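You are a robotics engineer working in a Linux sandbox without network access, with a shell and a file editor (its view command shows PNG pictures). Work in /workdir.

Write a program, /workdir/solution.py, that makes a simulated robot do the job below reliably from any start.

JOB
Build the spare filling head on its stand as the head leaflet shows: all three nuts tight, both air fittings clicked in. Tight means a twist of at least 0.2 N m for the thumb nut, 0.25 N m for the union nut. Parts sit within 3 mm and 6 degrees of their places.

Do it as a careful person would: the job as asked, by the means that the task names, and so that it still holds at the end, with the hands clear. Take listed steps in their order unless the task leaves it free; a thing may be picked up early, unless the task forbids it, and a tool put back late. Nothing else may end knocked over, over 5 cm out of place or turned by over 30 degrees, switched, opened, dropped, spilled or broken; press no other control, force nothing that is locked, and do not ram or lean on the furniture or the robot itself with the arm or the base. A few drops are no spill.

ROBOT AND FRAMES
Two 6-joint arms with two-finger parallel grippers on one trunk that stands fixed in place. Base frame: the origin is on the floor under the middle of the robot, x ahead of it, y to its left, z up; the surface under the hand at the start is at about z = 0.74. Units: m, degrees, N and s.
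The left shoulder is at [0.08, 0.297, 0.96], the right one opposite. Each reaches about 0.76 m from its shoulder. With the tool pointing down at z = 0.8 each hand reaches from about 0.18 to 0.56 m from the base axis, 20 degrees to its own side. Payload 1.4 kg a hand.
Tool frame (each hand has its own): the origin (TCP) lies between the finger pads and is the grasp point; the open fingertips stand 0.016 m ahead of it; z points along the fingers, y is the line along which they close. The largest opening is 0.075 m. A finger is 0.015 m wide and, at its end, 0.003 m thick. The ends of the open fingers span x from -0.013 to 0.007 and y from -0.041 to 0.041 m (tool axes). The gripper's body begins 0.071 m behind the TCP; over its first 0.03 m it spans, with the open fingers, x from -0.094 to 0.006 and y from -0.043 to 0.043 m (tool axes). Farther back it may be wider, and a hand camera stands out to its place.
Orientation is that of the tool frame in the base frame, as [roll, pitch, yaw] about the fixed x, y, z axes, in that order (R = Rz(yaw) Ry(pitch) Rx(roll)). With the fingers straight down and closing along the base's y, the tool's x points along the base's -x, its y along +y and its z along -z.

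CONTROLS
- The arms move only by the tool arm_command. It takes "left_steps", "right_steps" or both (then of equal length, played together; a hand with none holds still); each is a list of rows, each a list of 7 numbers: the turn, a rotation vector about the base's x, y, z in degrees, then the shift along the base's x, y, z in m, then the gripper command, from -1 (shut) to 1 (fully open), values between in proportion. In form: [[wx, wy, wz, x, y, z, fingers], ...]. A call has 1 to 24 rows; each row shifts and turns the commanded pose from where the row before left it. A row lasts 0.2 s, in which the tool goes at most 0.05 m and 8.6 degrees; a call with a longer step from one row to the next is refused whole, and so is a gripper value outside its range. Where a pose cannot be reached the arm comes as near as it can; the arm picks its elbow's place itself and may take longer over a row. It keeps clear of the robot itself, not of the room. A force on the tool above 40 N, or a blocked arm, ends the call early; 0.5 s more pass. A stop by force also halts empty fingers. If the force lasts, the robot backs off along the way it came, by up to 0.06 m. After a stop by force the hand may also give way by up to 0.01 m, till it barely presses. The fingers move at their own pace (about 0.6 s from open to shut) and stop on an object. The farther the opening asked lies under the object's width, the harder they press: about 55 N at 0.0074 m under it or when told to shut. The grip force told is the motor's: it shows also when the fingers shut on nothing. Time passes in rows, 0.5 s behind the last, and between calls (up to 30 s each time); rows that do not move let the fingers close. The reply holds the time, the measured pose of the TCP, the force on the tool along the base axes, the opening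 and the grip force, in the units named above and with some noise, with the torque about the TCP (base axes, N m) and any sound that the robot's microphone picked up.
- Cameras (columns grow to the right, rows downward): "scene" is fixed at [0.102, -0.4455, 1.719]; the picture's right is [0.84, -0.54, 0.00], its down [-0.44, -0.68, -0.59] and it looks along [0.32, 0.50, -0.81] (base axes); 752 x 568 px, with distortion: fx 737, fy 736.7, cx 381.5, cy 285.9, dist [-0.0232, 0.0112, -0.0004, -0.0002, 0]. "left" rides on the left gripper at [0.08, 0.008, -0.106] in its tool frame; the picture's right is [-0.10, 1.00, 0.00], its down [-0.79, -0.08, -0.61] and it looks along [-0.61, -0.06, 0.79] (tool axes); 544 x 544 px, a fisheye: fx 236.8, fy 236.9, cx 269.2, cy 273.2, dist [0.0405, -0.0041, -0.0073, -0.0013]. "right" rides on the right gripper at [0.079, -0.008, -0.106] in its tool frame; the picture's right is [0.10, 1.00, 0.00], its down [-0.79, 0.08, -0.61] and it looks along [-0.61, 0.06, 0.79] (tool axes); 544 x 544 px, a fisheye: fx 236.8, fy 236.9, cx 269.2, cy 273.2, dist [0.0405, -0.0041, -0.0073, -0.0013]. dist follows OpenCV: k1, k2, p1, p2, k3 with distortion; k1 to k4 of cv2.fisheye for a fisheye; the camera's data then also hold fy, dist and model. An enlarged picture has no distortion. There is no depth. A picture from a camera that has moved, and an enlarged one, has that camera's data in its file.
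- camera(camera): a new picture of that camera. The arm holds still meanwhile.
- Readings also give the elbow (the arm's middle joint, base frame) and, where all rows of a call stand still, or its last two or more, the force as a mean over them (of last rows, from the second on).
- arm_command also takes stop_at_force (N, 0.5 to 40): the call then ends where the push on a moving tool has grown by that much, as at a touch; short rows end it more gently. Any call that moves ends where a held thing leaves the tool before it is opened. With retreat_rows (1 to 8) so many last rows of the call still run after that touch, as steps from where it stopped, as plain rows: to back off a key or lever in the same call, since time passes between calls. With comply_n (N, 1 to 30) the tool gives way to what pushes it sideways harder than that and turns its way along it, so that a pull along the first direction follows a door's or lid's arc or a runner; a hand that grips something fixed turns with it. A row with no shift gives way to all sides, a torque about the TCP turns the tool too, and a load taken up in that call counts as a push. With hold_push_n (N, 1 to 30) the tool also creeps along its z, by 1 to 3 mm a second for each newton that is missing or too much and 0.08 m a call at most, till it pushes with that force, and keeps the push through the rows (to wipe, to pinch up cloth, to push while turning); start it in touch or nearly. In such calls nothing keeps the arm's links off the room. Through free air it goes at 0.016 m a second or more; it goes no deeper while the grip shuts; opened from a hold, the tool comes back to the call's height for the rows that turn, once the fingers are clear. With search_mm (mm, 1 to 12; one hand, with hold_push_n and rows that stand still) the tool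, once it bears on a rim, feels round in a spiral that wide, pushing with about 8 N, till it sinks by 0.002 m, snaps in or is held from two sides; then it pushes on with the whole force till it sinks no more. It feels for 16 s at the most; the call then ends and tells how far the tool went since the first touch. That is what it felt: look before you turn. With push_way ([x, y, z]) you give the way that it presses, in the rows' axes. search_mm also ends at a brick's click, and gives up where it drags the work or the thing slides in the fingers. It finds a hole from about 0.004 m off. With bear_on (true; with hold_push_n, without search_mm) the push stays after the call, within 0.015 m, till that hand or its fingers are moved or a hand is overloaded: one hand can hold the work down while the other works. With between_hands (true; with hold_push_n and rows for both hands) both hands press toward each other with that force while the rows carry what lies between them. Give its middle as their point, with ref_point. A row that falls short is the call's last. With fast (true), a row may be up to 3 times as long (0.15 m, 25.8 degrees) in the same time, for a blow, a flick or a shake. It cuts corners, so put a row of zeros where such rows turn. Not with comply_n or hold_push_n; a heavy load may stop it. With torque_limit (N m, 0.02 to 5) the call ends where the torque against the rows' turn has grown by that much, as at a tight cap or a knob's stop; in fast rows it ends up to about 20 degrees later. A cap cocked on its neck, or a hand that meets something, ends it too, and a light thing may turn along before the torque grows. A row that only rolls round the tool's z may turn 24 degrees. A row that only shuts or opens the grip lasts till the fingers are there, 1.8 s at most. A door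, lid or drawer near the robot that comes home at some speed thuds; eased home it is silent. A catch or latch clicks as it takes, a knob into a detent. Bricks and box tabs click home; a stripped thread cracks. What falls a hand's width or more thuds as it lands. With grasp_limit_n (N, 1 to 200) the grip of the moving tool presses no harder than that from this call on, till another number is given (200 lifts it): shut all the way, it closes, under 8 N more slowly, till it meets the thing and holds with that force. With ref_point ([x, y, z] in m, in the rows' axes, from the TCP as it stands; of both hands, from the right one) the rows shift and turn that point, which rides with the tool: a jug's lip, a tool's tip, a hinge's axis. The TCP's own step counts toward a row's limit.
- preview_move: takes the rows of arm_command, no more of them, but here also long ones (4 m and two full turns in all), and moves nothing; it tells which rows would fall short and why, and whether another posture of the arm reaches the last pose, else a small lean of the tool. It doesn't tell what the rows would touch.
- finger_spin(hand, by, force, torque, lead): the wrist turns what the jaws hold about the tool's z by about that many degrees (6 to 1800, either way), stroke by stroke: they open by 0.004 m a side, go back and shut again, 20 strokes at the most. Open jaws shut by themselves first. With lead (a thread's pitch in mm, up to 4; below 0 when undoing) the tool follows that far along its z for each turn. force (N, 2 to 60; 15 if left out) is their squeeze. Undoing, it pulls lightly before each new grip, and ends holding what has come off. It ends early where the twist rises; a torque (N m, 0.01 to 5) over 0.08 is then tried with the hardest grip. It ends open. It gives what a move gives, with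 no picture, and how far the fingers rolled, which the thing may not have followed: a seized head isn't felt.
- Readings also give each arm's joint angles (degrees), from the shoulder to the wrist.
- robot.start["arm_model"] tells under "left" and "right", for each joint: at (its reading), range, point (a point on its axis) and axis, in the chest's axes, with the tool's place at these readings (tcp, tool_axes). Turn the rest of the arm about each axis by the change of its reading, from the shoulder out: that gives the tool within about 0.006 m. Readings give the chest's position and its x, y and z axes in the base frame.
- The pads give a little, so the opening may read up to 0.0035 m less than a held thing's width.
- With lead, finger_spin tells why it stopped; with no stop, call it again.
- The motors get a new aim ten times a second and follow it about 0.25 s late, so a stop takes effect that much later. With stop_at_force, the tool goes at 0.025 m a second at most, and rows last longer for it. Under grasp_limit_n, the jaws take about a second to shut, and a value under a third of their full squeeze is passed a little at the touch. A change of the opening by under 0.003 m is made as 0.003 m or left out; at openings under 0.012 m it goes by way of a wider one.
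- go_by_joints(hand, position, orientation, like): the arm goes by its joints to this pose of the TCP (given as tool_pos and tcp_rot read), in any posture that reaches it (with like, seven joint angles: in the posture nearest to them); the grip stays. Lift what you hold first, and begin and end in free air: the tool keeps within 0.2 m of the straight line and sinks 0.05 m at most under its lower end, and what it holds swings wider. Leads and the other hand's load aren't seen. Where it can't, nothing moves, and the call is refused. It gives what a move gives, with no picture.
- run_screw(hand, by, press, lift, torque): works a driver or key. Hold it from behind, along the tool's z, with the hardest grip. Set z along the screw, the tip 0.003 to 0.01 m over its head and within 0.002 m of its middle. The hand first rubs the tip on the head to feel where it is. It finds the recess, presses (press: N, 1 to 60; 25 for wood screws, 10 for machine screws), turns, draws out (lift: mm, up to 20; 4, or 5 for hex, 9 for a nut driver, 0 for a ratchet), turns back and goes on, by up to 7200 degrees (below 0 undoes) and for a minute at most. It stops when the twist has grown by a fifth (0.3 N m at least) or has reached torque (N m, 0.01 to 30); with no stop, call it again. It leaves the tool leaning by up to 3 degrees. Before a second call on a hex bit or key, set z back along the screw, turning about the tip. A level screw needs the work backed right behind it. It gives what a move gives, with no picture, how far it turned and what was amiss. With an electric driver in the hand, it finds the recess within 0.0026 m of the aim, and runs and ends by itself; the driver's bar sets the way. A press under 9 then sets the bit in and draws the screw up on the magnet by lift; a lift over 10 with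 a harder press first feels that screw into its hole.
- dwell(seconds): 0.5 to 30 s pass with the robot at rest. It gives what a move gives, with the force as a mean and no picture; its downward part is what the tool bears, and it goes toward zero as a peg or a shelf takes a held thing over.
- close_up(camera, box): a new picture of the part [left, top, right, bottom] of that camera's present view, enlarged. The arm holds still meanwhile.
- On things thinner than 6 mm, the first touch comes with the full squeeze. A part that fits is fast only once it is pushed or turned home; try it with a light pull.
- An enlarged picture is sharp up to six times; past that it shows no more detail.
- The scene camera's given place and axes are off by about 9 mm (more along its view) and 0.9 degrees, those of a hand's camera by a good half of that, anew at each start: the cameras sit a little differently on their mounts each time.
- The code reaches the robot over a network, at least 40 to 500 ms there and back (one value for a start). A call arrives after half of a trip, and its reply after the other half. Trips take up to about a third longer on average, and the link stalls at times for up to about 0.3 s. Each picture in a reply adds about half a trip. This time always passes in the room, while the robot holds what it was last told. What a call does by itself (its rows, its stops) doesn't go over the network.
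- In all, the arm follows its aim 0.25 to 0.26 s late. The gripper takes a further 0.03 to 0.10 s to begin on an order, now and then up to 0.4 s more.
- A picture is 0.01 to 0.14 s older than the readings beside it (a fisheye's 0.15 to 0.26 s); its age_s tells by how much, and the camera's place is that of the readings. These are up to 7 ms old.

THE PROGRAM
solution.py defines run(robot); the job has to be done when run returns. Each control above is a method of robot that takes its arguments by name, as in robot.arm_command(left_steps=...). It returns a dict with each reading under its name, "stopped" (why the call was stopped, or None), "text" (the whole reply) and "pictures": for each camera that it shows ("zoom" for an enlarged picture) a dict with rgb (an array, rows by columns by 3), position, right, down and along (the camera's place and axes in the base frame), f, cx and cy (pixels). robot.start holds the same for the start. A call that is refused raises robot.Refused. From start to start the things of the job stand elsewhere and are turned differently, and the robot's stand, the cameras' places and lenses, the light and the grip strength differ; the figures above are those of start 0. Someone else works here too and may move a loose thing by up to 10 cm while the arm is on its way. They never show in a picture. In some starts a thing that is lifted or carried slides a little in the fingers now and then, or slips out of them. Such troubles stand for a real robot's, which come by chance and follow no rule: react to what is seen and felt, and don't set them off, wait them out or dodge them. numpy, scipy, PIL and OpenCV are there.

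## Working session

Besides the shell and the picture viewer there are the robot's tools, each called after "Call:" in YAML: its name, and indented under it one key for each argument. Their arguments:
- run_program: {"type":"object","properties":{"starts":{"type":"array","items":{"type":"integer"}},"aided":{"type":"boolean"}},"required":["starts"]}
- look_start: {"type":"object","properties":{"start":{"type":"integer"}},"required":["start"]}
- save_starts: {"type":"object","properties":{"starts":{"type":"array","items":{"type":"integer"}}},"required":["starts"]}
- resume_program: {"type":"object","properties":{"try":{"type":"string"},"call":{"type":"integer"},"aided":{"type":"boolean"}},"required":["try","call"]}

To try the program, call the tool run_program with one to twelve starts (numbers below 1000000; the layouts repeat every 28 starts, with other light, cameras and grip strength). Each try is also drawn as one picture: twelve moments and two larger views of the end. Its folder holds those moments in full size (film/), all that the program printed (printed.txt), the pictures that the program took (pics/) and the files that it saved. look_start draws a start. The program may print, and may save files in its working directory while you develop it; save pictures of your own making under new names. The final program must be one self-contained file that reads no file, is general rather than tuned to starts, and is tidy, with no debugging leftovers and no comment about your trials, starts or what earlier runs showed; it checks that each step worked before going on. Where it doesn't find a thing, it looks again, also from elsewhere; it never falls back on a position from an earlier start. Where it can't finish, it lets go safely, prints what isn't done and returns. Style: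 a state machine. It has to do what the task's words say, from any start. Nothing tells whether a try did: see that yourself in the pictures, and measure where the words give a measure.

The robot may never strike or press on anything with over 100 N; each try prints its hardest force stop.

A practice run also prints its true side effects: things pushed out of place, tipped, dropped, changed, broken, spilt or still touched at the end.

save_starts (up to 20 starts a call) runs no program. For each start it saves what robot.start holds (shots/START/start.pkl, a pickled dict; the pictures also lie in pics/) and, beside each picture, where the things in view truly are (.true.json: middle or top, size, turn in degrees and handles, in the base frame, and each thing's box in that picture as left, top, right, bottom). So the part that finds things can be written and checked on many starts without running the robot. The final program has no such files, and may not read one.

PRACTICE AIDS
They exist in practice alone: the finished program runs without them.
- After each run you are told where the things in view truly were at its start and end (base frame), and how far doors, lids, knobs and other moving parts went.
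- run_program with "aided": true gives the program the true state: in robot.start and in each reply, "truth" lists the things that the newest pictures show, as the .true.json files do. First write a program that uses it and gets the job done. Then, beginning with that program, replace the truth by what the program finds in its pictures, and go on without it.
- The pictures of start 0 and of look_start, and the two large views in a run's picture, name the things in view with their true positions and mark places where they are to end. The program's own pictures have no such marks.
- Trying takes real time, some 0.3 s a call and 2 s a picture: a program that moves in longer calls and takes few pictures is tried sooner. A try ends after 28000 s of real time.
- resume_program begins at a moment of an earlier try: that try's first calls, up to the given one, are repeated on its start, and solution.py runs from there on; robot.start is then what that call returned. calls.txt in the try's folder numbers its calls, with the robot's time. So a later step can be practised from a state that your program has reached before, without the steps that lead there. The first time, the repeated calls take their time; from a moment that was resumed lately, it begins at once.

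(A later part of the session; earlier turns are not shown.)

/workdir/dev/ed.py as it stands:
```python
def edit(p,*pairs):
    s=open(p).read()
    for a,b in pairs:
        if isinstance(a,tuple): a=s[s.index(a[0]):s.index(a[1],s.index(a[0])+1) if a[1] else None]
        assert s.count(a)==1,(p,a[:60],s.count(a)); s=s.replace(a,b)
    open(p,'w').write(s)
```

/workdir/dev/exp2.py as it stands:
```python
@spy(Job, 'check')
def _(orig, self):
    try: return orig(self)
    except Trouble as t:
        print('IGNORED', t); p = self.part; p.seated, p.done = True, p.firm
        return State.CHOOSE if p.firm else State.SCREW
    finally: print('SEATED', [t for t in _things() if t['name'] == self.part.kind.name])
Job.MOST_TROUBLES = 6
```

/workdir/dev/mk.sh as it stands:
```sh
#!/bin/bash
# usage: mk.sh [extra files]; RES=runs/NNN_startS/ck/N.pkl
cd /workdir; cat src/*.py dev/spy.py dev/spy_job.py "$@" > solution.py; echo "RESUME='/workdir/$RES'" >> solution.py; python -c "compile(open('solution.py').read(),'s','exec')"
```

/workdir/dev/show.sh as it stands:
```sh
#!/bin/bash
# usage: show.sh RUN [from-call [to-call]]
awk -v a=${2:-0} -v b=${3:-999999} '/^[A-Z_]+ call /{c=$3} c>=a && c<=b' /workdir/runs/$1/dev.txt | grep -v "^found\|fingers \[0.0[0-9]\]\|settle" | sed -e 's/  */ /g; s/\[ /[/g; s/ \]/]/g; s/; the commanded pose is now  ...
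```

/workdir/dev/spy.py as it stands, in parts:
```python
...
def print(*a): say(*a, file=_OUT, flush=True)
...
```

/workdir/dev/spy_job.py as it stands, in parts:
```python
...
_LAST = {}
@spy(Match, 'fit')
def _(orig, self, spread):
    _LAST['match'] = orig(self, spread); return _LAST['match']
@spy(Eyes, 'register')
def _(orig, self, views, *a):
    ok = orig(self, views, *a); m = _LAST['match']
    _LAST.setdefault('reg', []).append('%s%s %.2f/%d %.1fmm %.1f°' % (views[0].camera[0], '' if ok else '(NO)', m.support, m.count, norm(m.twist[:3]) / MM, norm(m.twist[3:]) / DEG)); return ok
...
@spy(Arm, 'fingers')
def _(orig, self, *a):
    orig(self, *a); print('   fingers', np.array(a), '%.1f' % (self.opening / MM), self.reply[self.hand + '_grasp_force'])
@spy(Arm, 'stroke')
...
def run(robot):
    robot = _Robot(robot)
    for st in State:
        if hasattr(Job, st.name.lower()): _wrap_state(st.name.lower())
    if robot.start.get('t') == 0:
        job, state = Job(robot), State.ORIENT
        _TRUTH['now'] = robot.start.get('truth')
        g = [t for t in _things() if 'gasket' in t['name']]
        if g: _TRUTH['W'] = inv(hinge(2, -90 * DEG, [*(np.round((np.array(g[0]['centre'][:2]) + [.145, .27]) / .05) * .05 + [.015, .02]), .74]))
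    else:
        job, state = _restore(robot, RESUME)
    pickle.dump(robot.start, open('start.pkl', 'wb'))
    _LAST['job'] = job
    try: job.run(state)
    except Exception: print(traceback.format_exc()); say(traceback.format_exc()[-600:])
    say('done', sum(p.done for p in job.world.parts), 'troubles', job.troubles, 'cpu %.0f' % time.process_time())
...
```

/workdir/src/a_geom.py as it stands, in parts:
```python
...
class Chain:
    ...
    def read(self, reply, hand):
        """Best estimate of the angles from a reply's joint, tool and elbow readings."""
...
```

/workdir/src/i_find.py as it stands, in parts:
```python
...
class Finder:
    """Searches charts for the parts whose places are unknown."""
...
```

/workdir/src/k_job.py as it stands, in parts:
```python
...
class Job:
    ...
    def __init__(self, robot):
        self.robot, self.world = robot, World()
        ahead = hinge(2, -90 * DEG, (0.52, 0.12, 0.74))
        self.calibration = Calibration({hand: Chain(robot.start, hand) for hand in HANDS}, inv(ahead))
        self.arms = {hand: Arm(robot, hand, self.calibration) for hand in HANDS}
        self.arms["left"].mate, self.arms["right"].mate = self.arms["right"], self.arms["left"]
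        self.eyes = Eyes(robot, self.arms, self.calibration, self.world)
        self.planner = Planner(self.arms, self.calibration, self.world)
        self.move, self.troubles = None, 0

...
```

Call:
run_program:
  starts: [0,3,4,5]
  aided: true

```text
start 0: the program ran to its end; ended at 14 s after 6 calls; force stops 0; side effects: none; picture: runs/020_start0/film.png
truly, at the start (base frame, m): drip dish middle [0.557, -0.096, 0.749], turned 171.0 degrees; buffer middle [0.402, 0.273, 0.746], turned -84.0 degrees; buffer middle [0.493, 0.273, 0.746], turned 1.0 degrees; carrier plate middle [0.313, 0.089, 0.748], turned -92.0 degrees; valve body middle [0.429, -0.318, 0.779], turned 57.0 degrees; nozzle liner middle [0.53, 0.497, 0.791], turned -167.0 degrees; valve stem middle [0.285, 0.477, 0.789], turned -171.0 degrees; valve spring middle [0.448, -0.021, 0.753], turned -109.0 degrees; valve gasket middle [0.355, -0.17, 0.75], turned -90.0 degrees; air cylinder middle [0.547, -0.222, 0.764], turned 103.0 degrees; cap gripper middle [0.585, 0.17, 0.78], turned -110.0 degrees; photo eye middle [0.382, 0.212, 0.763], turned -123.0 degrees; thumb nut middle [0.42, 0.085, 0.75], turned -170.0 degrees; thumb nut middle [0.436, 0.173, 0.75], turned -118.0 degrees; union nut middle [0.621, -0.345, 0.757], turned -31.0 degrees; blue air fitting middle [0.431, 0.22, 0.748], turned -166.0 degrees
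truly, at the end (base frame, m): drip dish middle [0.557, -0.096, 0.749], turned 171.0 degrees; buffer middle [0.402, 0.273, 0.746], turned -84.0 degrees; buffer middle [0.493, 0.273, 0.746], turned 1.0 degrees; carrier plate middle [0.313, 0.089, 0.748], turned -92.0 degrees; valve body middle [0.429, -0.318, 0.779], turned 57.0 degrees; nozzle liner middle [0.53, 0.497, 0.791], turned -167.0 degrees; valve stem middle [0.285, 0.477, 0.789], turned -171.0 degrees; valve spring middle [0.448, -0.021, 0.753], turned -109.0 degrees; valve gasket middle [0.355, -0.17, 0.75], turned -90.0 degrees; air cylinder middle [0.547, -0.222, 0.764], turned 103.0 degrees; cap gripper middle [0.585, 0.17, 0.78], turned -110.0 degrees; photo eye middle [0.382, 0.212, 0.763], turned -123.0 degrees; thumb nut middle [0.42, 0.085, 0.75], turned -170.0 degrees; thumb nut middle [0.436, 0.173, 0.75], turned -118.0 degrees; union nut middle [0.621, -0.345, 0.757], turned -31.0 degrees; blue air fitting middle [0.431, 0.22, 0.748], turned -166.0 degrees
                                          ~^^^^^^^^^^^^^^^^^^^^^
  File "solution.py", line 2474, in _
    return orig(self)
  File "solution.py", line 2119, in orient
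    self.eyes.find_bench()
    ~~~~~~~~~~~~~~~~~~~~^^
  File "solution.py", line 1407, in find_bench
    match = Match([view], self.world.bench, spacing=3).fit(1.5 * self.SCENE_SPREAD, 25)
  File "solution.py", line 2372, in <lambda>
    setattr(cls, name, lambda self, *a, **k: f(orig, self, *a, **k))
                                             ~^^^^^^^^^^^^^^^^^^^^^
TypeError: _() takes 3 positional arguments but 4 were given

done 0 troubles 0 cpu 0

start 3: the program ran to its end; ended at 16 s after 6 calls; force stops 0; side effects: none; picture: runs/020_start3/film.png
truly, at the start (base frame, m): drip dish middle [0.406, -0.171, 0.749], turned 102.0 degrees; buffer middle [0.382, 0.273, 0.746], turned 81.0 degrees; buffer middle [0.351, -0.083, 0.746], turned 70.0 degrees; carrier plate middle [0.247, 0.159, 0.748], turned -89.0 degrees; valve body middle [0.541, -0.265, 0.779], turned 11.0 degrees; nozzle liner middle [0.645, 0.401, 0.791], turned -176.0 degrees; valve stem middle [0.567, 0.078, 0.789], turned -77.0 degrees; valve spring middle [0.385, 0.0, 0.753], turned -174.0 degrees; valve gasket middle [0.305, -0.17, 0.75], turned -90.0 degrees; air cylinder middle [0.543, -0.085, 0.764], turned 99.0 degrees; cap gripper middle [0.528, 0.287, 0.78], turned 114.0 degrees; photo eye middle [0.326, 0.266, 0.763], turned -176.0 degrees; thumb nut middle [0.546, 0.168, 0.75], turned -167.0 degrees; thumb nut middle [0.41, -0.282, 0.75], turned -107.0 degrees; union nut middle [0.451, -0.063, 0.757], turned -82.0 degrees; blue air fitting middle [0.369, 0.076, 0.748], turned -21.0 degrees
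truly, at the end (base frame, m): drip dish middle [0.406, -0.171, 0.749], turned 102.0 degrees; buffer middle [0.382, 0.273, 0.746], turned 81.0 degrees; buffer middle [0.351, -0.083, 0.746], turned 70.0 degrees; carrier plate middle [0.247, 0.159, 0.748], turned -89.0 degrees; valve body middle [0.541, -0.265, 0.779], turned 11.0 degrees; nozzle liner middle [0.645, 0.401, 0.791], turned -176.0 degrees; valve stem middle [0.567, 0.078, 0.789], turned -77.0 degrees; valve spring middle [0.385, 0.0, 0.753], turned -174.0 degrees; valve gasket middle [0.305, -0.17, 0.75], turned -90.0 degrees; air cylinder middle [0.543, -0.085, 0.764], turned 99.0 degrees; cap gripper middle [0.528, 0.287, 0.78], turned 114.0 degrees; photo eye middle [0.326, 0.266, 0.763], turned -176.0 degrees; thumb nut middle [0.546, 0.168, 0.75], turned -167.0 degrees; thumb nut middle [0.41, -0.282, 0.75], turned -107.0 degrees; union nut middle [0.451, -0.063, 0.757], turned -82.0 degrees; blue air fitting middle [0.369, 0.076, 0.748], turned -21.0 degrees
                                          ~^^^^^^^^^^^^^^^^^^^^^
  File "solution.py", line 2474, in _
    return orig(self)
  File "solution.py", line 2119, in orient
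    self.eyes.find_bench()
    ~~~~~~~~~~~~~~~~~~~~^^
  File "solution.py", line 1407, in find_bench
    match = Match([view], self.world.bench, spacing=3).fit(1.5 * self.SCENE_SPREAD, 25)
  File "solution.py", line 2372, in <lambda>
    setattr(cls, name, lambda self, *a, **k: f(orig, self, *a, **k))
                                             ~^^^^^^^^^^^^^^^^^^^^^
TypeError: _() takes 3 positional arguments but 4 were given

done 0 troubles 0 cpu 0

start 4: the program ran to its end; ended at 15 s after 6 calls; force stops 0; side effects: none; picture: runs/020_start4/film.png
truly, at the start (base frame, m): drip dish middle [0.296, -0.165, 0.749], turned 57.0 degrees; buffer middle [0.35, 0.645, 0.746], turned 171.0 degrees; buffer middle [0.368, 0.335, 0.746], turned -130.0 degrees; carrier plate middle [0.25, 0.292, 0.748], turned -90.0 degrees; valve body middle [0.372, 0.175, 0.779], turned 92.0 degrees; nozzle liner middle [0.486, 0.302, 0.799], turned -42.0 degrees; valve stem middle [0.431, 0.427, 0.789], turned -67.0 degrees; valve spring middle [0.511, -0.052, 0.753], turned 157.0 degrees; valve gasket middle [0.305, -0.02, 0.75], turned -90.0 degrees; air cylinder middle [0.641, -0.074, 0.764], turned -49.0 degrees; cap gripper middle [0.501, 0.655, 0.78], turned -23.0 degrees; photo eye middle [0.584, 0.396, 0.763], turned -21.0 degrees; thumb nut middle [0.543, 0.174, 0.75], turned 69.0 degrees; thumb nut middle [0.251, 0.064, 0.75], turned -113.0 degrees; union nut middle [0.466, 0.073, 0.757], turned -161.0 degrees; blue air fitting middle [0.533, 0.434, 0.748], turned -96.0 degrees
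truly, at the end (base frame, m): drip dish middle [0.296, -0.165, 0.749], turned 57.0 degrees; buffer middle [0.35, 0.645, 0.746], turned 171.0 degrees; buffer middle [0.368, 0.335, 0.746], turned -130.0 degrees; carrier plate middle [0.25, 0.292, 0.748], turned -90.0 degrees; valve body middle [0.372, 0.175, 0.779], turned 92.0 degrees; nozzle liner middle [0.486, 0.302, 0.799], turned -42.0 degrees; valve stem middle [0.431, 0.427, 0.789], turned -67.0 degrees; valve spring middle [0.511, -0.052, 0.753], turned 157.0 degrees; valve gasket middle [0.305, -0.02, 0.75], turned -90.0 degrees; air cylinder middle [0.641, -0.074, 0.764], turned -49.0 degrees; cap gripper middle [0.501, 0.655, 0.78], turned -23.0 degrees; photo eye middle [0.584, 0.396, 0.763], turned -21.0 degrees; thumb nut middle [0.543, 0.174, 0.75], turned 69.0 degrees; thumb nut middle [0.251, 0.064, 0.75], turned -113.0 degrees; union nut middle [0.466, 0.073, 0.757], turned -161.0 degrees; blue air fitting middle [0.533, 0.434, 0.748], turned -96.0 degrees
                                          ~^^^^^^^^^^^^^^^^^^^^^
  File "solution.py", line 2474, in _
    return orig(self)
  File "solution.py", line 2119, in orient
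    self.eyes.find_bench()
    ~~~~~~~~~~~~~~~~~~~~^^
  File "solution.py", line 1407, in find_bench
    match = Match([view], self.world.bench, spacing=3).fit(1.5 * self.SCENE_SPREAD, 25)
  File "solution.py", line 2372, in <lambda>
    setattr(cls, name, lambda self, *a, **k: f(orig, self, *a, **k))
                                             ~^^^^^^^^^^^^^^^^^^^^^
TypeError: _() takes 3 positional arguments but 4 were given

done 0 troubles 0 cpu 1

start 5: the program ran to its end; ended at 14 s after 6 calls; force stops 0; side effects: none; picture: runs/020_start5/film.png
truly, at the start (base frame, m): drip dish middle [0.755, -0.233, 0.749], turned -78.0 degrees; buffer middle [0.398, 0.483, 0.746], turned 99.0 degrees; buffer middle [0.44, -0.147, 0.746], turned -40.0 degrees; carrier plate middle [0.297, 0.119, 0.748], turned 88.0 degrees; valve body middle [0.518, -0.063, 0.779], turned 124.0 degrees; nozzle liner middle [0.717, 0.499, 0.791], turned -65.0 degrees; valve stem middle [0.363, 0.295, 0.789], turned -54.0 degrees; valve spring middle [0.447, -0.228, 0.753], turned 75.0 degrees; valve gasket middle [0.355, -0.17, 0.75], turned -90.0 degrees; air cylinder middle [0.369, -0.267, 0.764], turned -114.0 degrees; cap gripper middle [0.43, 0.17, 0.78], turned -6.0 degrees; photo eye middle [0.541, 0.485, 0.763], turned -175.0 degrees; thumb nut middle [0.442, 0.094, 0.75], turned -120.0 degrees; thumb nut middle [0.534, -0.295, 0.75], turned -35.0 degrees; union nut middle [0.395, 0.004, 0.757], turned -58.0 degrees; blue air fitting middle [0.62, 0.443, 0.748], turned 125.0 degrees
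truly, at the end (base frame, m): drip dish middle [0.755, -0.233, 0.749], turned -78.0 degrees; buffer middle [0.398, 0.483, 0.746], turned 99.0 degrees; buffer middle [0.44, -0.147, 0.746], turned -40.0 degrees; carrier plate middle [0.297, 0.119, 0.748], turned 88.0 degrees; valve body middle [0.518, -0.063, 0.779], turned 124.0 degrees; nozzle liner middle [0.717, 0.499, 0.791], turned -65.0 degrees; valve stem middle [0.363, 0.295, 0.789], turned -54.0 degrees; valve spring middle [0.447, -0.228, 0.753], turned 75.0 degrees; valve gasket middle [0.355, -0.17, 0.75], turned -90.0 degrees; air cylinder middle [0.369, -0.267, 0.764], turned -114.0 degrees; cap gripper middle [0.43, 0.17, 0.78], turned -6.0 degrees; photo eye middle [0.541, 0.485, 0.763], turned -175.0 degrees; thumb nut middle [0.442, 0.094, 0.75], turned -120.0 degrees; thumb nut middle [0.534, -0.295, 0.75], turned -35.0 degrees; union nut middle [0.395, 0.004, 0.757], turned -58.0 degrees; blue air fitting middle [0.62, 0.443, 0.748], turned 125.0 degrees
                                          ~^^^^^^^^^^^^^^^^^^^^^
  File "solution.py", line 2474, in _
    return orig(self)
  File "solution.py", line 2119, in orient
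    self.eyes.find_bench()
    ~~~~~~~~~~~~~~~~~~~~^^
  File "solution.py", line 1407, in find_bench
    match = Match([view], self.world.bench, spacing=3).fit(1.5 * self.SCENE_SPREAD, 25)
  File "solution.py", line 2372, in <lambda>
    setattr(cls, name, lambda self, *a, **k: f(orig, self, *a, **k))
                                             ~^^^^^^^^^^^^^^^^^^^^^
TypeError: _() takes 3 positional arguments but 4 were given

done 0 troubles 0 cpu 0
```

```bash
cd /workdir && cat > dev/lint.py <<'EOF'
import ast,sys,builtins,glob,symtable,re
src=''.join(open(f).read() for f in sorted(glob.glob('/workdir/src/*.py'))); tree=ast.parse(src); G={}; exec(compile(src,'s','exec'),G)
def walk(t):
    for s in t.get_symbols():
        if s.is_global() and s.is_referenced() and s.get_name() not in G and not hasattr(builtins,s.get_name()): print('undefined',s.get_name(),'in',t.get_name())
    for c in t.get_children(): walk(c)
walk(symtable.symtable(src,'s','exec'))
known={}
for c in [n for n in tree.body if isinstance(n,ast.ClassDef)]:
    known[c.name]=set(dir(G[c.name]))|set(getattr(G[c.name],'__annotations__',{}))|{n.attr for n in ast.walk(c) if isinstance(n,ast.Attribute) and isinstance(n.ctx,ast.Store) and getattr(n.value,'id','')=='self'}
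    for b in c.bases: known[c.name]|=known.get(getattr(b,'id',''),set())
T=dict(arm='Arm',mate='Arm',part='Part',kind='Kind',move='Move',eyes='Eyes',planner='Planner',world='World',finder='Finder',calibration='Calibration',chain='Chain',chart='Chart',match='Match')
for c in [n for n in tree.body if isinstance(n,ast.ClassDef)]:
    for n in ast.walk(c):
        if isinstance(n,ast.Attribute):
            o=getattr(n.value,'id',None) or getattr(n.value,'attr',None); k=c.name if o=='self' else T.get(o)
            if k and n.attr not in known[k]: print('no attribute',o,n.attr,'in',c.name)
if len(sys.argv)>1:
    for n in ast.walk(tree):
        names=[n.name] if isinstance(n,(ast.FunctionDef,ast.ClassDef)) else [n.id] if isinstance(n,ast.Name) and isinstance(n.ctx,ast.Store) else [n.attr] if isinstance(n,ast.Attribute) and isinstance(n.ctx,ast.Store) else []
        for x in names:
            if len(re.findall(r'\b'+x+r'\b',src,re.I))<2: print('unused',x)
EOF
python - <<'EOF'
exec(open('/workdir/dev/ed.py').read())
edit('dev/spy_job.py',("def _(orig, self, spread):\n    _LAST['match'] = orig(self, spread)","def _(orig, self, *a):\n    _LAST['match'] = orig(self, *a)"),("say(traceback.format_exc()[-600:])","say(traceback.format_exc()[-200:])"))
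edit('src/k_job.py',("        self.move, self.troubles = None, 0","        self.finder = Finder(self.world)\n        self.move, self.troubles = None, 0"))
EOF
echo 'python dev/lint.py' >> dev/mk.sh; dev/mk.sh dev/exp2.py
```

```text
undefined x in top
undefined y in top
undefined side in top
undefined coil in top
undefined line in top
undefined turn in top
```

Call:
run_program:
  starts: [0]
  aided: true

```text
start 0: the program ran to its end; ended at 1992 s after 1311 calls; force stops 0; side effects: none; picture: runs/021_start0/film.png
truly, at the start (base frame, m): drip dish middle [0.557, -0.096, 0.749], turned 171.0 degrees; buffer middle [0.402, 0.273, 0.746], turned -84.0 degrees; buffer middle [0.493, 0.273, 0.746], turned 1.0 degrees; carrier plate middle [0.313, 0.089, 0.748], turned -92.0 degrees; valve body middle [0.429, -0.318, 0.779], turned 57.0 degrees; nozzle liner middle [0.53, 0.497, 0.791], turned -167.0 degrees; valve stem middle [0.285, 0.477, 0.789], turned -171.0 degrees; valve spring middle [0.448, -0.021, 0.753], turned -109.0 degrees; valve gasket middle [0.355, -0.17, 0.75], turned -90.0 degrees; air cylinder middle [0.547, -0.222, 0.764], turned 103.0 degrees; cap gripper middle [0.585, 0.17, 0.78], turned -110.0 degrees; photo eye middle [0.382, 0.212, 0.763], turned -123.0 degrees; thumb nut middle [0.42, 0.085, 0.75], turned -170.0 degrees; thumb nut middle [0.436, 0.173, 0.75], turned -118.0 degrees; union nut middle [0.621, -0.345, 0.757], turned -31.0 degrees; blue air fitting middle [0.431, 0.22, 0.748], turned -166.0 degrees
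truly, at the end (base frame, m): drip dish middle [0.515, 0.085, 0.757], turned -90.0 degrees; buffer middle [0.515, 0.005, 0.824], turned -114.0 degrees; carrier plate middle [0.515, 0.12, 0.838], turned -90.0 degrees; valve body middle [0.515, 0.086, 0.824], turned 89.0 degrees; nozzle liner middle [0.514, 0.086, 0.824], turned 145.0 degrees; valve stem middle [0.513, 0.085, 0.844], turned 109.0 degrees; valve spring middle [0.448, -0.021, 0.753], turned -109.0 degrees; valve gasket middle [0.357, -0.172, 0.75], turned -100.0 degrees; air cylinder middle [0.547, -0.222, 0.764], turned 103.0 degrees; cap gripper middle [0.585, 0.17, 0.78], turned -110.0 degrees; photo eye middle [0.382, 0.212, 0.763], turned -123.0 degrees; thumb nut middle [0.515, 0.235, 0.85], turned -154.0 degrees; thumb nut middle [0.515, 0.005, 0.85], turned -132.0 degrees; union nut middle [0.621, -0.345, 0.757], turned -31.0 degrees; blue air fitting middle [0.431, 0.22, 0.748], turned -166.0 degrees; black air fitting middle [0.321, 0.339, 0.747], turned 47.0 degrees
done 9 troubles 7 cpu 204
```

```bash
cd /workdir && sed -i "s/if s.is_global() and/if t.get_name()!='top' and s.is_global() and/" dev/lint.py && grep -E "^(REACH|SCREW|SURVEY|[A-Z_]+:|IGNORED)|!!" runs/021_start0/dev.txt | cut -c1-150; grep "stroke" runs/021_start0/dev.txt | awk '{printf "%s %s %s y%s f%s|", $2,$3,$4,$10,$12}'
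```

```text
SURVEY call 41 t 65.1 cpu 5
REACH call 96 t 106.3 cpu 23 buffer left final cost 2.1 tilt 10
REACH call 137 t 167.8 cpu 26 buffer left final cost 0.4 tilt 30
REACH call 175 t 225.3 cpu 31 drip dish right final cost 1.7 tilt 30
REACH call 207 t 273.1 cpu 36 carrier plate left final cost 0.8 tilt 20
REACH call 271 t 348.0 cpu 40 thumb nut left final cost 0.1 tilt 30
SCREW call 302 t 382.2 cpu 43
   !! 391 {'stopped': 'stopped in row 7 (left hand): the torque grew by the amount asked; the commanded pose is now the measured one'}
REACH call 439 t 693.0 cpu 44 thumb nut right final cost 0.5 tilt 40
SCREW call 488 t 749.5 cpu 47
   !! 507 {'stopped': 'stopped in row 14 (right hand): the torque grew by the amount asked; the commanded pose is now the measured one'}
   !! 538 {'stopped': 'stopped in row 13 (right hand): the torque grew by the amount asked; the commanded pose is now the measured one'}
   !! 624 {'stopped': 'stopped in row 14 (right hand): the torque grew by the amount asked; the commanded pose is now the measured one'}
   !! 640 {'stopped': 'stopped in row 8 (right hand): the torque grew by the amount asked; the commanded pose is now the measured one'}
   !! 651 {'stopped': 'stopped in row 8 (right hand): the torque grew by the amount asked; the commanded pose is now the measured one'}
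   !! 667 {'stopped': 'stopped in row 9 (right hand): the torque grew by the amount asked; the commanded pose is now the measured one'}
SCREW: the thumb nut does not come tight
SURVEY call 737 t 1283.7 cpu 49
REACH call 792 t 1332.1 cpu 84 thumb nut right final cost 0.1 tilt 30
SCREW call 837 t 1397.5 cpu 91
   !! 846 {'stopped': 'stopped in row 15 (right hand): the torque grew by the amount asked; the commanded pose is now the measured one'}
REACH call 858 t 1442.1 cpu 92 valve body right final cost 0.4 tilt 40
REACH call 944 t 1528.4 cpu 100 nozzle liner left final cost 0.6 tilt 30
   !! 953 {'stopped': 'stopped in row 8 (left hand): the held thing left the tool; the commanded pose is now the measured one'}
GRASP: the left arm stopped in row 8 (left hand): the held thing left the tool; the commanded pose is now the measured one
SURVEY call 957 t 1553.0 cpu 101
REACH call 1012 t 1602.8 cpu 124 nozzle liner left final cost 0.6 tilt 30
REACH call 1037 t 1645.8 cpu 127 valve stem left final cost 0.6 tilt 30
REACH call 1086 t 1702.3 cpu 133 valve gasket left final cost 0.2 tilt 30
GRASP: the fingers are 40 mm apart on the valve gasket
SURVEY call 1101 t 1735.0 cpu 134
REACH call 1156 t 1780.6 cpu 156 valve gasket left final cost 0.1 tilt 30
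GRASP: the fingers are 23 mm apart on the valve gasket
SURVEY call 1173 t 1822.7 cpu 157
REACH call 1228 t 1868.4 cpu 179 valve gasket left final cost 0.2 tilt 30
GRASP: the fingers are 38 mm apart on the valve gasket
SURVEY call 1241 t 1906.5 cpu 180
REACH call 1296 t 1952.2 cpu 203 valve gasket left final cost 0.2 tilt 30
GRASP: the fingers are 38 mm apart on the valve gasket
   !! 1307 {'stopped': 'stopped in row 6 (left hand): the held thing left the tool; the commanded pose is now the measured one'}
FINISH: the left arm stopped in row 6 (left hand): the held thing left the tool; the commanded pose is now the measured one
l -0.02 17/17 y35 f106|l -0.10 17/17 y-134 f106|l -0.02 17/17 y57 f105|l -0.04 17/17 y-112 f105|l -0.05 17/17 y79 f104|l -0.01 17/17 y-90 f103|l -0.04 17/17 y100 f103|l -0.02 17/17 y-69 f102|l -0.05 17/17 y122 f102|l -0.07 17/17 y-47 f101|l -0.08 17/17 y143 f101|l -0.05 17/17 y-26 f100|l nan 12/17 y-144 f100|l 0.16 3/3 y-152 f100|l 0.19 3/3 y-153 f100|l 0.19 3/3 y-153 f100|l 0.18 3/3 y-153 f100|l 0.19 3/3 y-153 f100|l 0.14 3/3 y-153 f100|l 0.30 17/17 y-154 f100|l 0.44 3/3 y-155 f100|r -0.04 8/8 y151 f107|r 0.70 8/8 y72 f106|r 1.05 8/8 y-6 f106|r nan 7/8 y-79 f106|r -0.37 3/3 y-109 f106|r 0.43 8/8 y172 f106|r -0.82 8/8 y93 f105|r 0.51 8/8 y14 f105|r 0.14 8/8 y-65 f105|r nan 7/8 y-134 f104|r -0.29 3/3 y-164 f104|r -0.06 8/8 y117 f104|r 0.60 8/8 y38 f104|r 0.38 8/8 y-42 f104|r 0.16 8/8 y-121 f103|r -1.15 8/8 y159 f103|r -1.09 8/8 y80 f103|r -0.30 8/8 y0 f102|r -0.31 8/8 y-79 f102|r -0.90 8/8 y-159 f102|r -1.91 8/8 y121 f102|r -0.07 8/8 y42 f101|r -1.17 8/8 y-37 f101|r -0.13 8/8 y-116 f101|r -1.64 8/8 y164 f101|r -0.67 8/8 y85 f100|r nan 7/8 y13 f100|r -0.25 3/3 y-17 f100|r -1.22 8/8 y-96 f100|r nan 4/8 y-120 f100|r 0.13 3/3 y-121 f100|r nan 4/8 y-122 f100|r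 0.18 3/3 y-122 f100|r 0.10 3/3 y-123 f100|r nan 4/8 y-123 f100|r 0.08 3/3 y-123 f100|r 0.08 3/3 y-127 f100|r 0.08 3/3 y-127 f100|r -0.12 3/3 y-127 f100|r 0.21 3/3 y-128 f100|r 0.16 3/3 y-128 f100|r 0.16 3/3 y-129 f100|r 0.14 3/3 y-129 f100|r 0.11 3/3 y-129 f100|r 0.12 3/3 y-130 f100|r 0.27 3/3 y-130 f100|r 0.26 3/3 y-131 f100|r 0.29 3/3 y-131 f100|r -1.13 8/8 y-132 f100|r nan 8/8 y-132 f100|r 0.33 3/3 y-132 f100|
```

```bash
cd /workdir && W=200 dev/show.sh 021_start0 858 1100 | grep -v "^  reg\|^  found" | sed -e 's/SEATED.*centre/SEATED/'
```

```text
CHOOSE call 858 t 1442.1 cpu 92
REACH call 858 t 1442.1 cpu 92 valve body right final cost 0.4 tilt 40
 eye_on #51 True sup 0.54/436 [2.0 -1.5 -0.5] [-0.3 -0.4 -0.1] true-est [-0.9 1.6 0.1] tilt 0 yaw 57 foot 0
GRASP call 862 t 1447.4 cpu 93
 eye_on #52 True sup 0.51/438 [-0.9 0.0 -0.5] [-0.4 0.0 0.2] true-est [0.1 1.5 0.6] tilt 0 yaw 57 foot 0
 fingers [0 200] 48.3 55.2
CARRY call 870 t 1458.7 cpu 94
INSERT call 872 t 1465.2 cpu 94
 measure #53 l 0.61/1253 1.1|r 0.60/991 1.3|s 0.71/516 1.1 sup 0.53/824 moved [0.4 -1.7 -5.1] [-0.4 -0.3 0.8] off [0.9 -3.0 71.7] [-0.0 0.1 1.3] true-est [0.5 -0.2 0.4] tilt 0 yaw 91 foot 117
 measure #54 l 0.59/1333 0.8|r 0.61/1111 1.2|s 0.70/602 1.2 sup 0.53/832 moved [0.3 0.0 0.0] [0.0 -0.0 0.0] off [-0.4 1.0 60.0] [-0.0 -0.0 0.0] true-est [-0.1 -0.4 0.1] tilt 0 yaw 89 foot 105
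 press [1] [0.] F [-5.1, -4.0, -3.8] off [1.3 -0.9 43.6] [-1.2 -1. 0.2] true-est [-0.2 -0.1 1.5] tilt 1 yaw 89 foot 89
 measure #55 l 0.58/1438 1.4|r 0.60/1263 1.8|s 0.71/763 0.8 sup 0.51/868 moved [-0.5 -0.9 0.0] [0.0 0.1 0.0] off [-0.5 -0.3 10.6] [-0.1 -0.0 -0.0] true-est [0. -0. -0.6] tilt 0 yaw 89 foot 56
 measure #56 l 0.59/1405 1.2|r 0.62/1221 1.2|s 0.70/776 0.9 sup 0.52/870 moved [0.9 0.8 -0.1] [-0.1 0.1 -0.0] off [-0.0 -0.0 10.6] [-0.1 -0.1 -0.0] true-est [0.7 -0.3 -0.5] tilt 0 yaw 89 foot 55
 measure #57 l 0.57/1429 1.3|r 0.60/1255 1.0|s 0.71/773 0.8 sup 0.52/868 moved [0.1 -0.0 0.2] [0.0 -0.1 -0.0] off [-0.2 -0.1 10.5] [-0.1 -0.1 0.] true-est [-0.1 -0.3 -0.5] tilt 0 yaw 89 foot 55
 measure #58 l 0.58/1432 1.2|r 0.59/1265 1.1|s 0.71/768 0.8 sup 0.52/861 moved [-0.3 -0.3 -0.1] [-0.0 0.0 0.0] off [-0.1 -0.1 10.2] [-0.1 -0.2 0.2] true-est [-0.2 -0.3 -0.1] tilt 0 yaw 90 foot 55
 press [1] [0.] F [-1.2, -0.3, -3.1] off [1.3 -1.7 1.1] [-0.8 -0.7 0.2] true-est [-0.3 0.9 0.9] tilt 1 yaw 90 foot 47
 press [2] [0.] F [7.1, 6.4, -0.5] off [-0.4 -0.7 0.0] [-0.0 0.0 -0.0] true-est [-0.2 0.4 -0.9] tilt 1 yaw 89 foot 44
RELEASE call 938 t 1524.7 cpu 99
CHECK call 941 t 1528.4 cpu 99
 measure #59 l 0.60/1370 1.2|r 0.66/553 1.3|s 0.71/913 0.9 sup 0.54/891 moved [-0.4 -0.3 -0.3] [-0.4 0.2 0.4] off [-0.6 -0.6 -0.3] [-0.4 0.2 0.4] true-est [-0. 0.1 -0.5] tilt 0 yaw 89 foot 45
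SEATED': [0.515, 0.086, 0.824], 'size': [0.077, 0.056, 0.079], 'yaw': 89.0, 'tilt': 0, 'foot_top_z': [0.785, 0.864]}]
CHOOSE call 944 t 1528.4 cpu 100
REACH call 944 t 1528.4 cpu 100 nozzle liner left final cost 0.6 tilt 30
 eye_on #60 True sup 0.76/234 [-0.1 -0.1 0.4] [-0.4 0.0 0.1] true-est [0.7 0.3 -0.9] tilt 0 yaw -167 foot 0
GRASP call 948 t 1535.0 cpu 101
 eye_on #61 True sup 0.71/247 [-0.0 -0.1 0.0] [0.0 -0.0 0.] true-est [0.8 0.4 -1.] tilt 0 yaw -167 foot 0
 fingers [0 200] 39.9 54.8
 !! 953 {'stopped': 'stopped in row 8 (left hand): the held thing left the tool'}
GRASP: the left arm stopped in row 8 (left hand): the held thing left the tool
RECOVER call 954 t 1542.8 cpu 101
SURVEY call 957 t 1553.0 cpu 101
 reg s 0.61/5532 0.0|l 0.62/2132 0.8|l 0.59/2238 1.3|l 0.55/3423 1.4|l 0.56/3569 0.7|r 0.62/2878 1.6|r 0.54/1820 3.2|r 0.58/1437 1.6|r 0.55/1485 1.8
 found 9 liner 81 [-375, 13, 51] | cylinder 80 [342, 33, 24] | gasket 97 [290, -160, 10] | eye 75 [-92, -133, 23] | stem 54 [-357, -230, 49] | gripper 43 [-50, 70, 40] | nut 59 [465, 108, 17] | spring
CHOOSE call 1012 t 1602.8 cpu 124
REACH call 1012 t 1602.8 cpu 124 nozzle liner left final cost 0.6 tilt 30
 eye_on #62 True sup 0.77/231 [0.0 -0.0 0.4] [-0.4 0.0 -0.0] true-est [0.1 0.6 -0.9] tilt 0 yaw -165 foot 0
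GRASP call 1016 t 1618.3 cpu 125
 eye_on #63 True sup 0.73/248 [-0.0 0.0 0.1] [0.0 -0.0 -0.] true-est [0.1 0.6 -1.1] tilt 0 yaw -165 foot 0
 fingers [0 200] 39.9 54.7
CARRY call 1022 t 1627.1 cpu 125
INSERT call 1023 t 1632.2 cpu 125
 measure #64 l 0.57/913 1.2|r 0.52/425 1.3|s 0.57/1647 1.8 sup 0.67/473 moved [-0.7 -0.5 -1.9] [0.2 0.2 1.3] off [-4.6 -5.1 90.3] [-0.9 0.9 -0.] true-est [0.6 0.1 0.1] tilt 1 yaw 145 foot 124
 measure #65 l 0.57/906 0.9|r 0.50/424 1.3|s 0.56/1861 1.9 sup 0.73/460 moved [-0.0 0.3 0.5] [0.0 -0.0 0.0] off [0.3 0.8 79.6] [-0.2 0.0 -0.] true-est [0.3 -0.2 -0.2] tilt 0 yaw 145 foot 114
 press [1] [0.] F [-1.4, 1.7, 0.2] off [-0.6 -1.3 69.2] [-1.3 0.6 0.] true-est [0.9 -0. 1.3] tilt 1 yaw 145 foot 104
 press [2] [0.] F [-0.3, -0.3, 5.1] off [0.0 -1.3 -2.6] [-0.2 0.0 -0.] true-est [-0.3 -0.1 1.1] tilt 0 yaw 145 foot 33
RELEASE call 1032 t 1642.0 cpu 127
CHECK call 1035 t 1645.8 cpu 127
 measure #66 l 0.56/1251 0.7|r 0.64/580 1.5 sup 0.52/165 moved [-0.3 -1.3 -1.2] [-0.9 0.1 0.0] off [-0.5 -2.1 -1.2] [-0.9 0.1 0.] true-est [0.1 0.2 -0.3] tilt 0 yaw 145 foot 33
SEATED': [0.514, 0.086, 0.824], 'size': [0.041, 0.041, 0.103], 'yaw': 145.0, 'tilt': 0, 'foot_top_z': [0.773, 0.876]}]
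CHOOSE call 1037 t 1645.8 cpu 127
REACH call 1037 t 1645.8 cpu 127 valve stem left final cost 0.6 tilt 30
 eye_on #67 True sup 0.66/313 [0.1 -1.4 0.3] [-0.0 0.1 -0.0] true-est [-0.1 1.5 -0.4] tilt 0 yaw -171 foot 0
GRASP call 1041 t 1651.1 cpu 128
 eye_on #68 True sup 0.62/314 [-0.5 -0.1 -0.4] [-0.2 -0.2 0.] true-est [0.5 1.6 0.1] tilt 0 yaw -171 foot 0
 fingers [0 200] 8.8 55.3
CARRY call 1047 t 1659.6 cpu 128
INSERT call 1049 t 1666.0 cpu 128
 measure #69 l 0.58/877 1.1|r 0.49/548 1.8|s 0.61/1190 1.9 sup 0.49/768 moved [-0.6 0.4 0.2] [0.6 -0.0 2.3] off [-3.7 1.8 100.1] [1.3 -0.1 0.] true-est [-0.2 -0.4 -0.1] tilt 1 yaw 109 foot 156
 measure #70 l 0.56/1347 0.9|r 0.55/1575 2.7|s 0.60/1108 0.9 sup 0.67/423 moved [1.4 -0.7 -0.9] [0.1 0.0 0.] off [0.7 -1.0 27.9] [0.1 -0.2 0.] true-est [0.4 -0.5 1.] tilt 1 yaw 109 foot 85
 measure #71 l 0.57/1327 0.3|r 0.55/1536 1.9|s 0.62/1111 0.9 sup 0.69/437 moved [-0.5 0.1 -0.0] [-0.1 -0.0 -0.0] off [-0.1 1.3 30.7] [0.4 0.0 -0.] true-est [0.1 -0.6 0.3] tilt 0 yaw 109 foot 87
 press [1] [0.] F [-1.8, 0.8, 0.4] off [-2.2 -1.4 18.8] [-0.8 0.6 -0.] true-est [0.7 0. 1.1] tilt 1 yaw 109 foot 76
 press [2] [0.] F [5.7, -1.9, 0.4] off [1.4 -1.8 -1.9] [-0.2 -0.3 0.] true-est [-0.2 -0.1 0.9] tilt 1 yaw 109 foot 54
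RELEASE call 1080 t 1698.6 cpu 132
CHECK call 1083 t 1702.3 cpu 132
 measure #72 l 0.57/1361 0.3|r 0.58/2046 1.2|s 0.61/1111 0.3 sup 0.71/188 moved [0.5 -1.4 -1.6] [-1.1 -0.8 -0.0] off [1.2 -2.3 -1.5] [-1.1 -0.8 0.] true-est [0.5 -0.3 0.6] tilt 1 yaw 109 foot 54
SEATED': [0.513, 0.085, 0.844], 'size': [0.029, 0.029, 0.098], 'yaw': 109.0, 'tilt': 1, 'foot_top_z': [0.794, 0.893]}]
CHOOSE call 1086 t 1702.3 cpu 132
REACH call 1086 t 1702.3 cpu 133 valve gasket left final cost 0.2 tilt 30
 eye_on #73 True sup 0.55/312 [0.9 2.4 0.9] [1.0 -0.8 0.0] true-est [-0.8 -2.6 -1.4] tilt 0 yaw -90 foot 8
GRASP call 1091 t 1711.0 cpu 134
 eye_on #74 True sup 0.58/434 [1.6 -1.9 0.0] [-0.1 0.3 0.] true-est [-2.5 -0.7 -1.4] tilt 0 yaw -90 foot 8
 fingers [0 5] 39.9 6.1
GRASP: the fingers are 40 mm apart on the valve gasket
RECOVER call 1098 t 1723.9 cpu 134
```

```bash
cd /workdir; ls; wc -l src/*.py dev/*.py; cat dev/mk.sh
```

```text
dev
pics
runs
shots
solution.py
src
start0
   199 src/a_geom.py
   282 src/b_shapes.py
    77 src/c_models.py
    73 src/c_robot.py
   247 src/d_view.py
    91 src/e_calib.py
   210 src/f_arm.py
   142 src/g_parts.py
   110 src/h_sight.py
   270 src/i_find.py
   246 src/j_plan.py
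   410 src/k_job.py
    19 dev/an_arm.py
    54 dev/ba.py
    18 dev/det0.py
     6 dev/ed.py
    13 dev/exp1.py
     8 dev/exp2.py
    27 dev/exp3.py
    44 dev/exp_head.py
    11 dev/exp_survey.py
    17 dev/fake.py
    51 dev/fit_all.py
    14 dev/fit_board.py
    59 dev/fit_fing.py
    43 dev/fit_parts.py
    23 dev/fit_parts0.py
    29 dev/fit_stand.py
    26 dev/fit_stand2.py
    27 dev/kin0.py
    17 dev/lay.py
    21 dev/leaf.py
    50 dev/lib.py
    22 dev/lint.py
    26 dev/paints.py
    26 dev/plot.py
    15 dev/show_found.py
    22 dev/sim_plan.py
    37 dev/spy.py
   125 dev/spy_job.py
    11 dev/sv.py
    10 dev/t.py
  3228 total
#!/bin/bash
# usage: mk.sh [extra files]; RES=runs/NNN_startS/ck/N.pkl
cd /workdir; cat src/*.py dev/spy.py dev/spy_job.py "$@" > solution.py; echo "RESUME='/workdir/$RES'" >> solution.py; python -c "compile(open('solution.py').read(),'s','exec')"
python dev/lint.py
```

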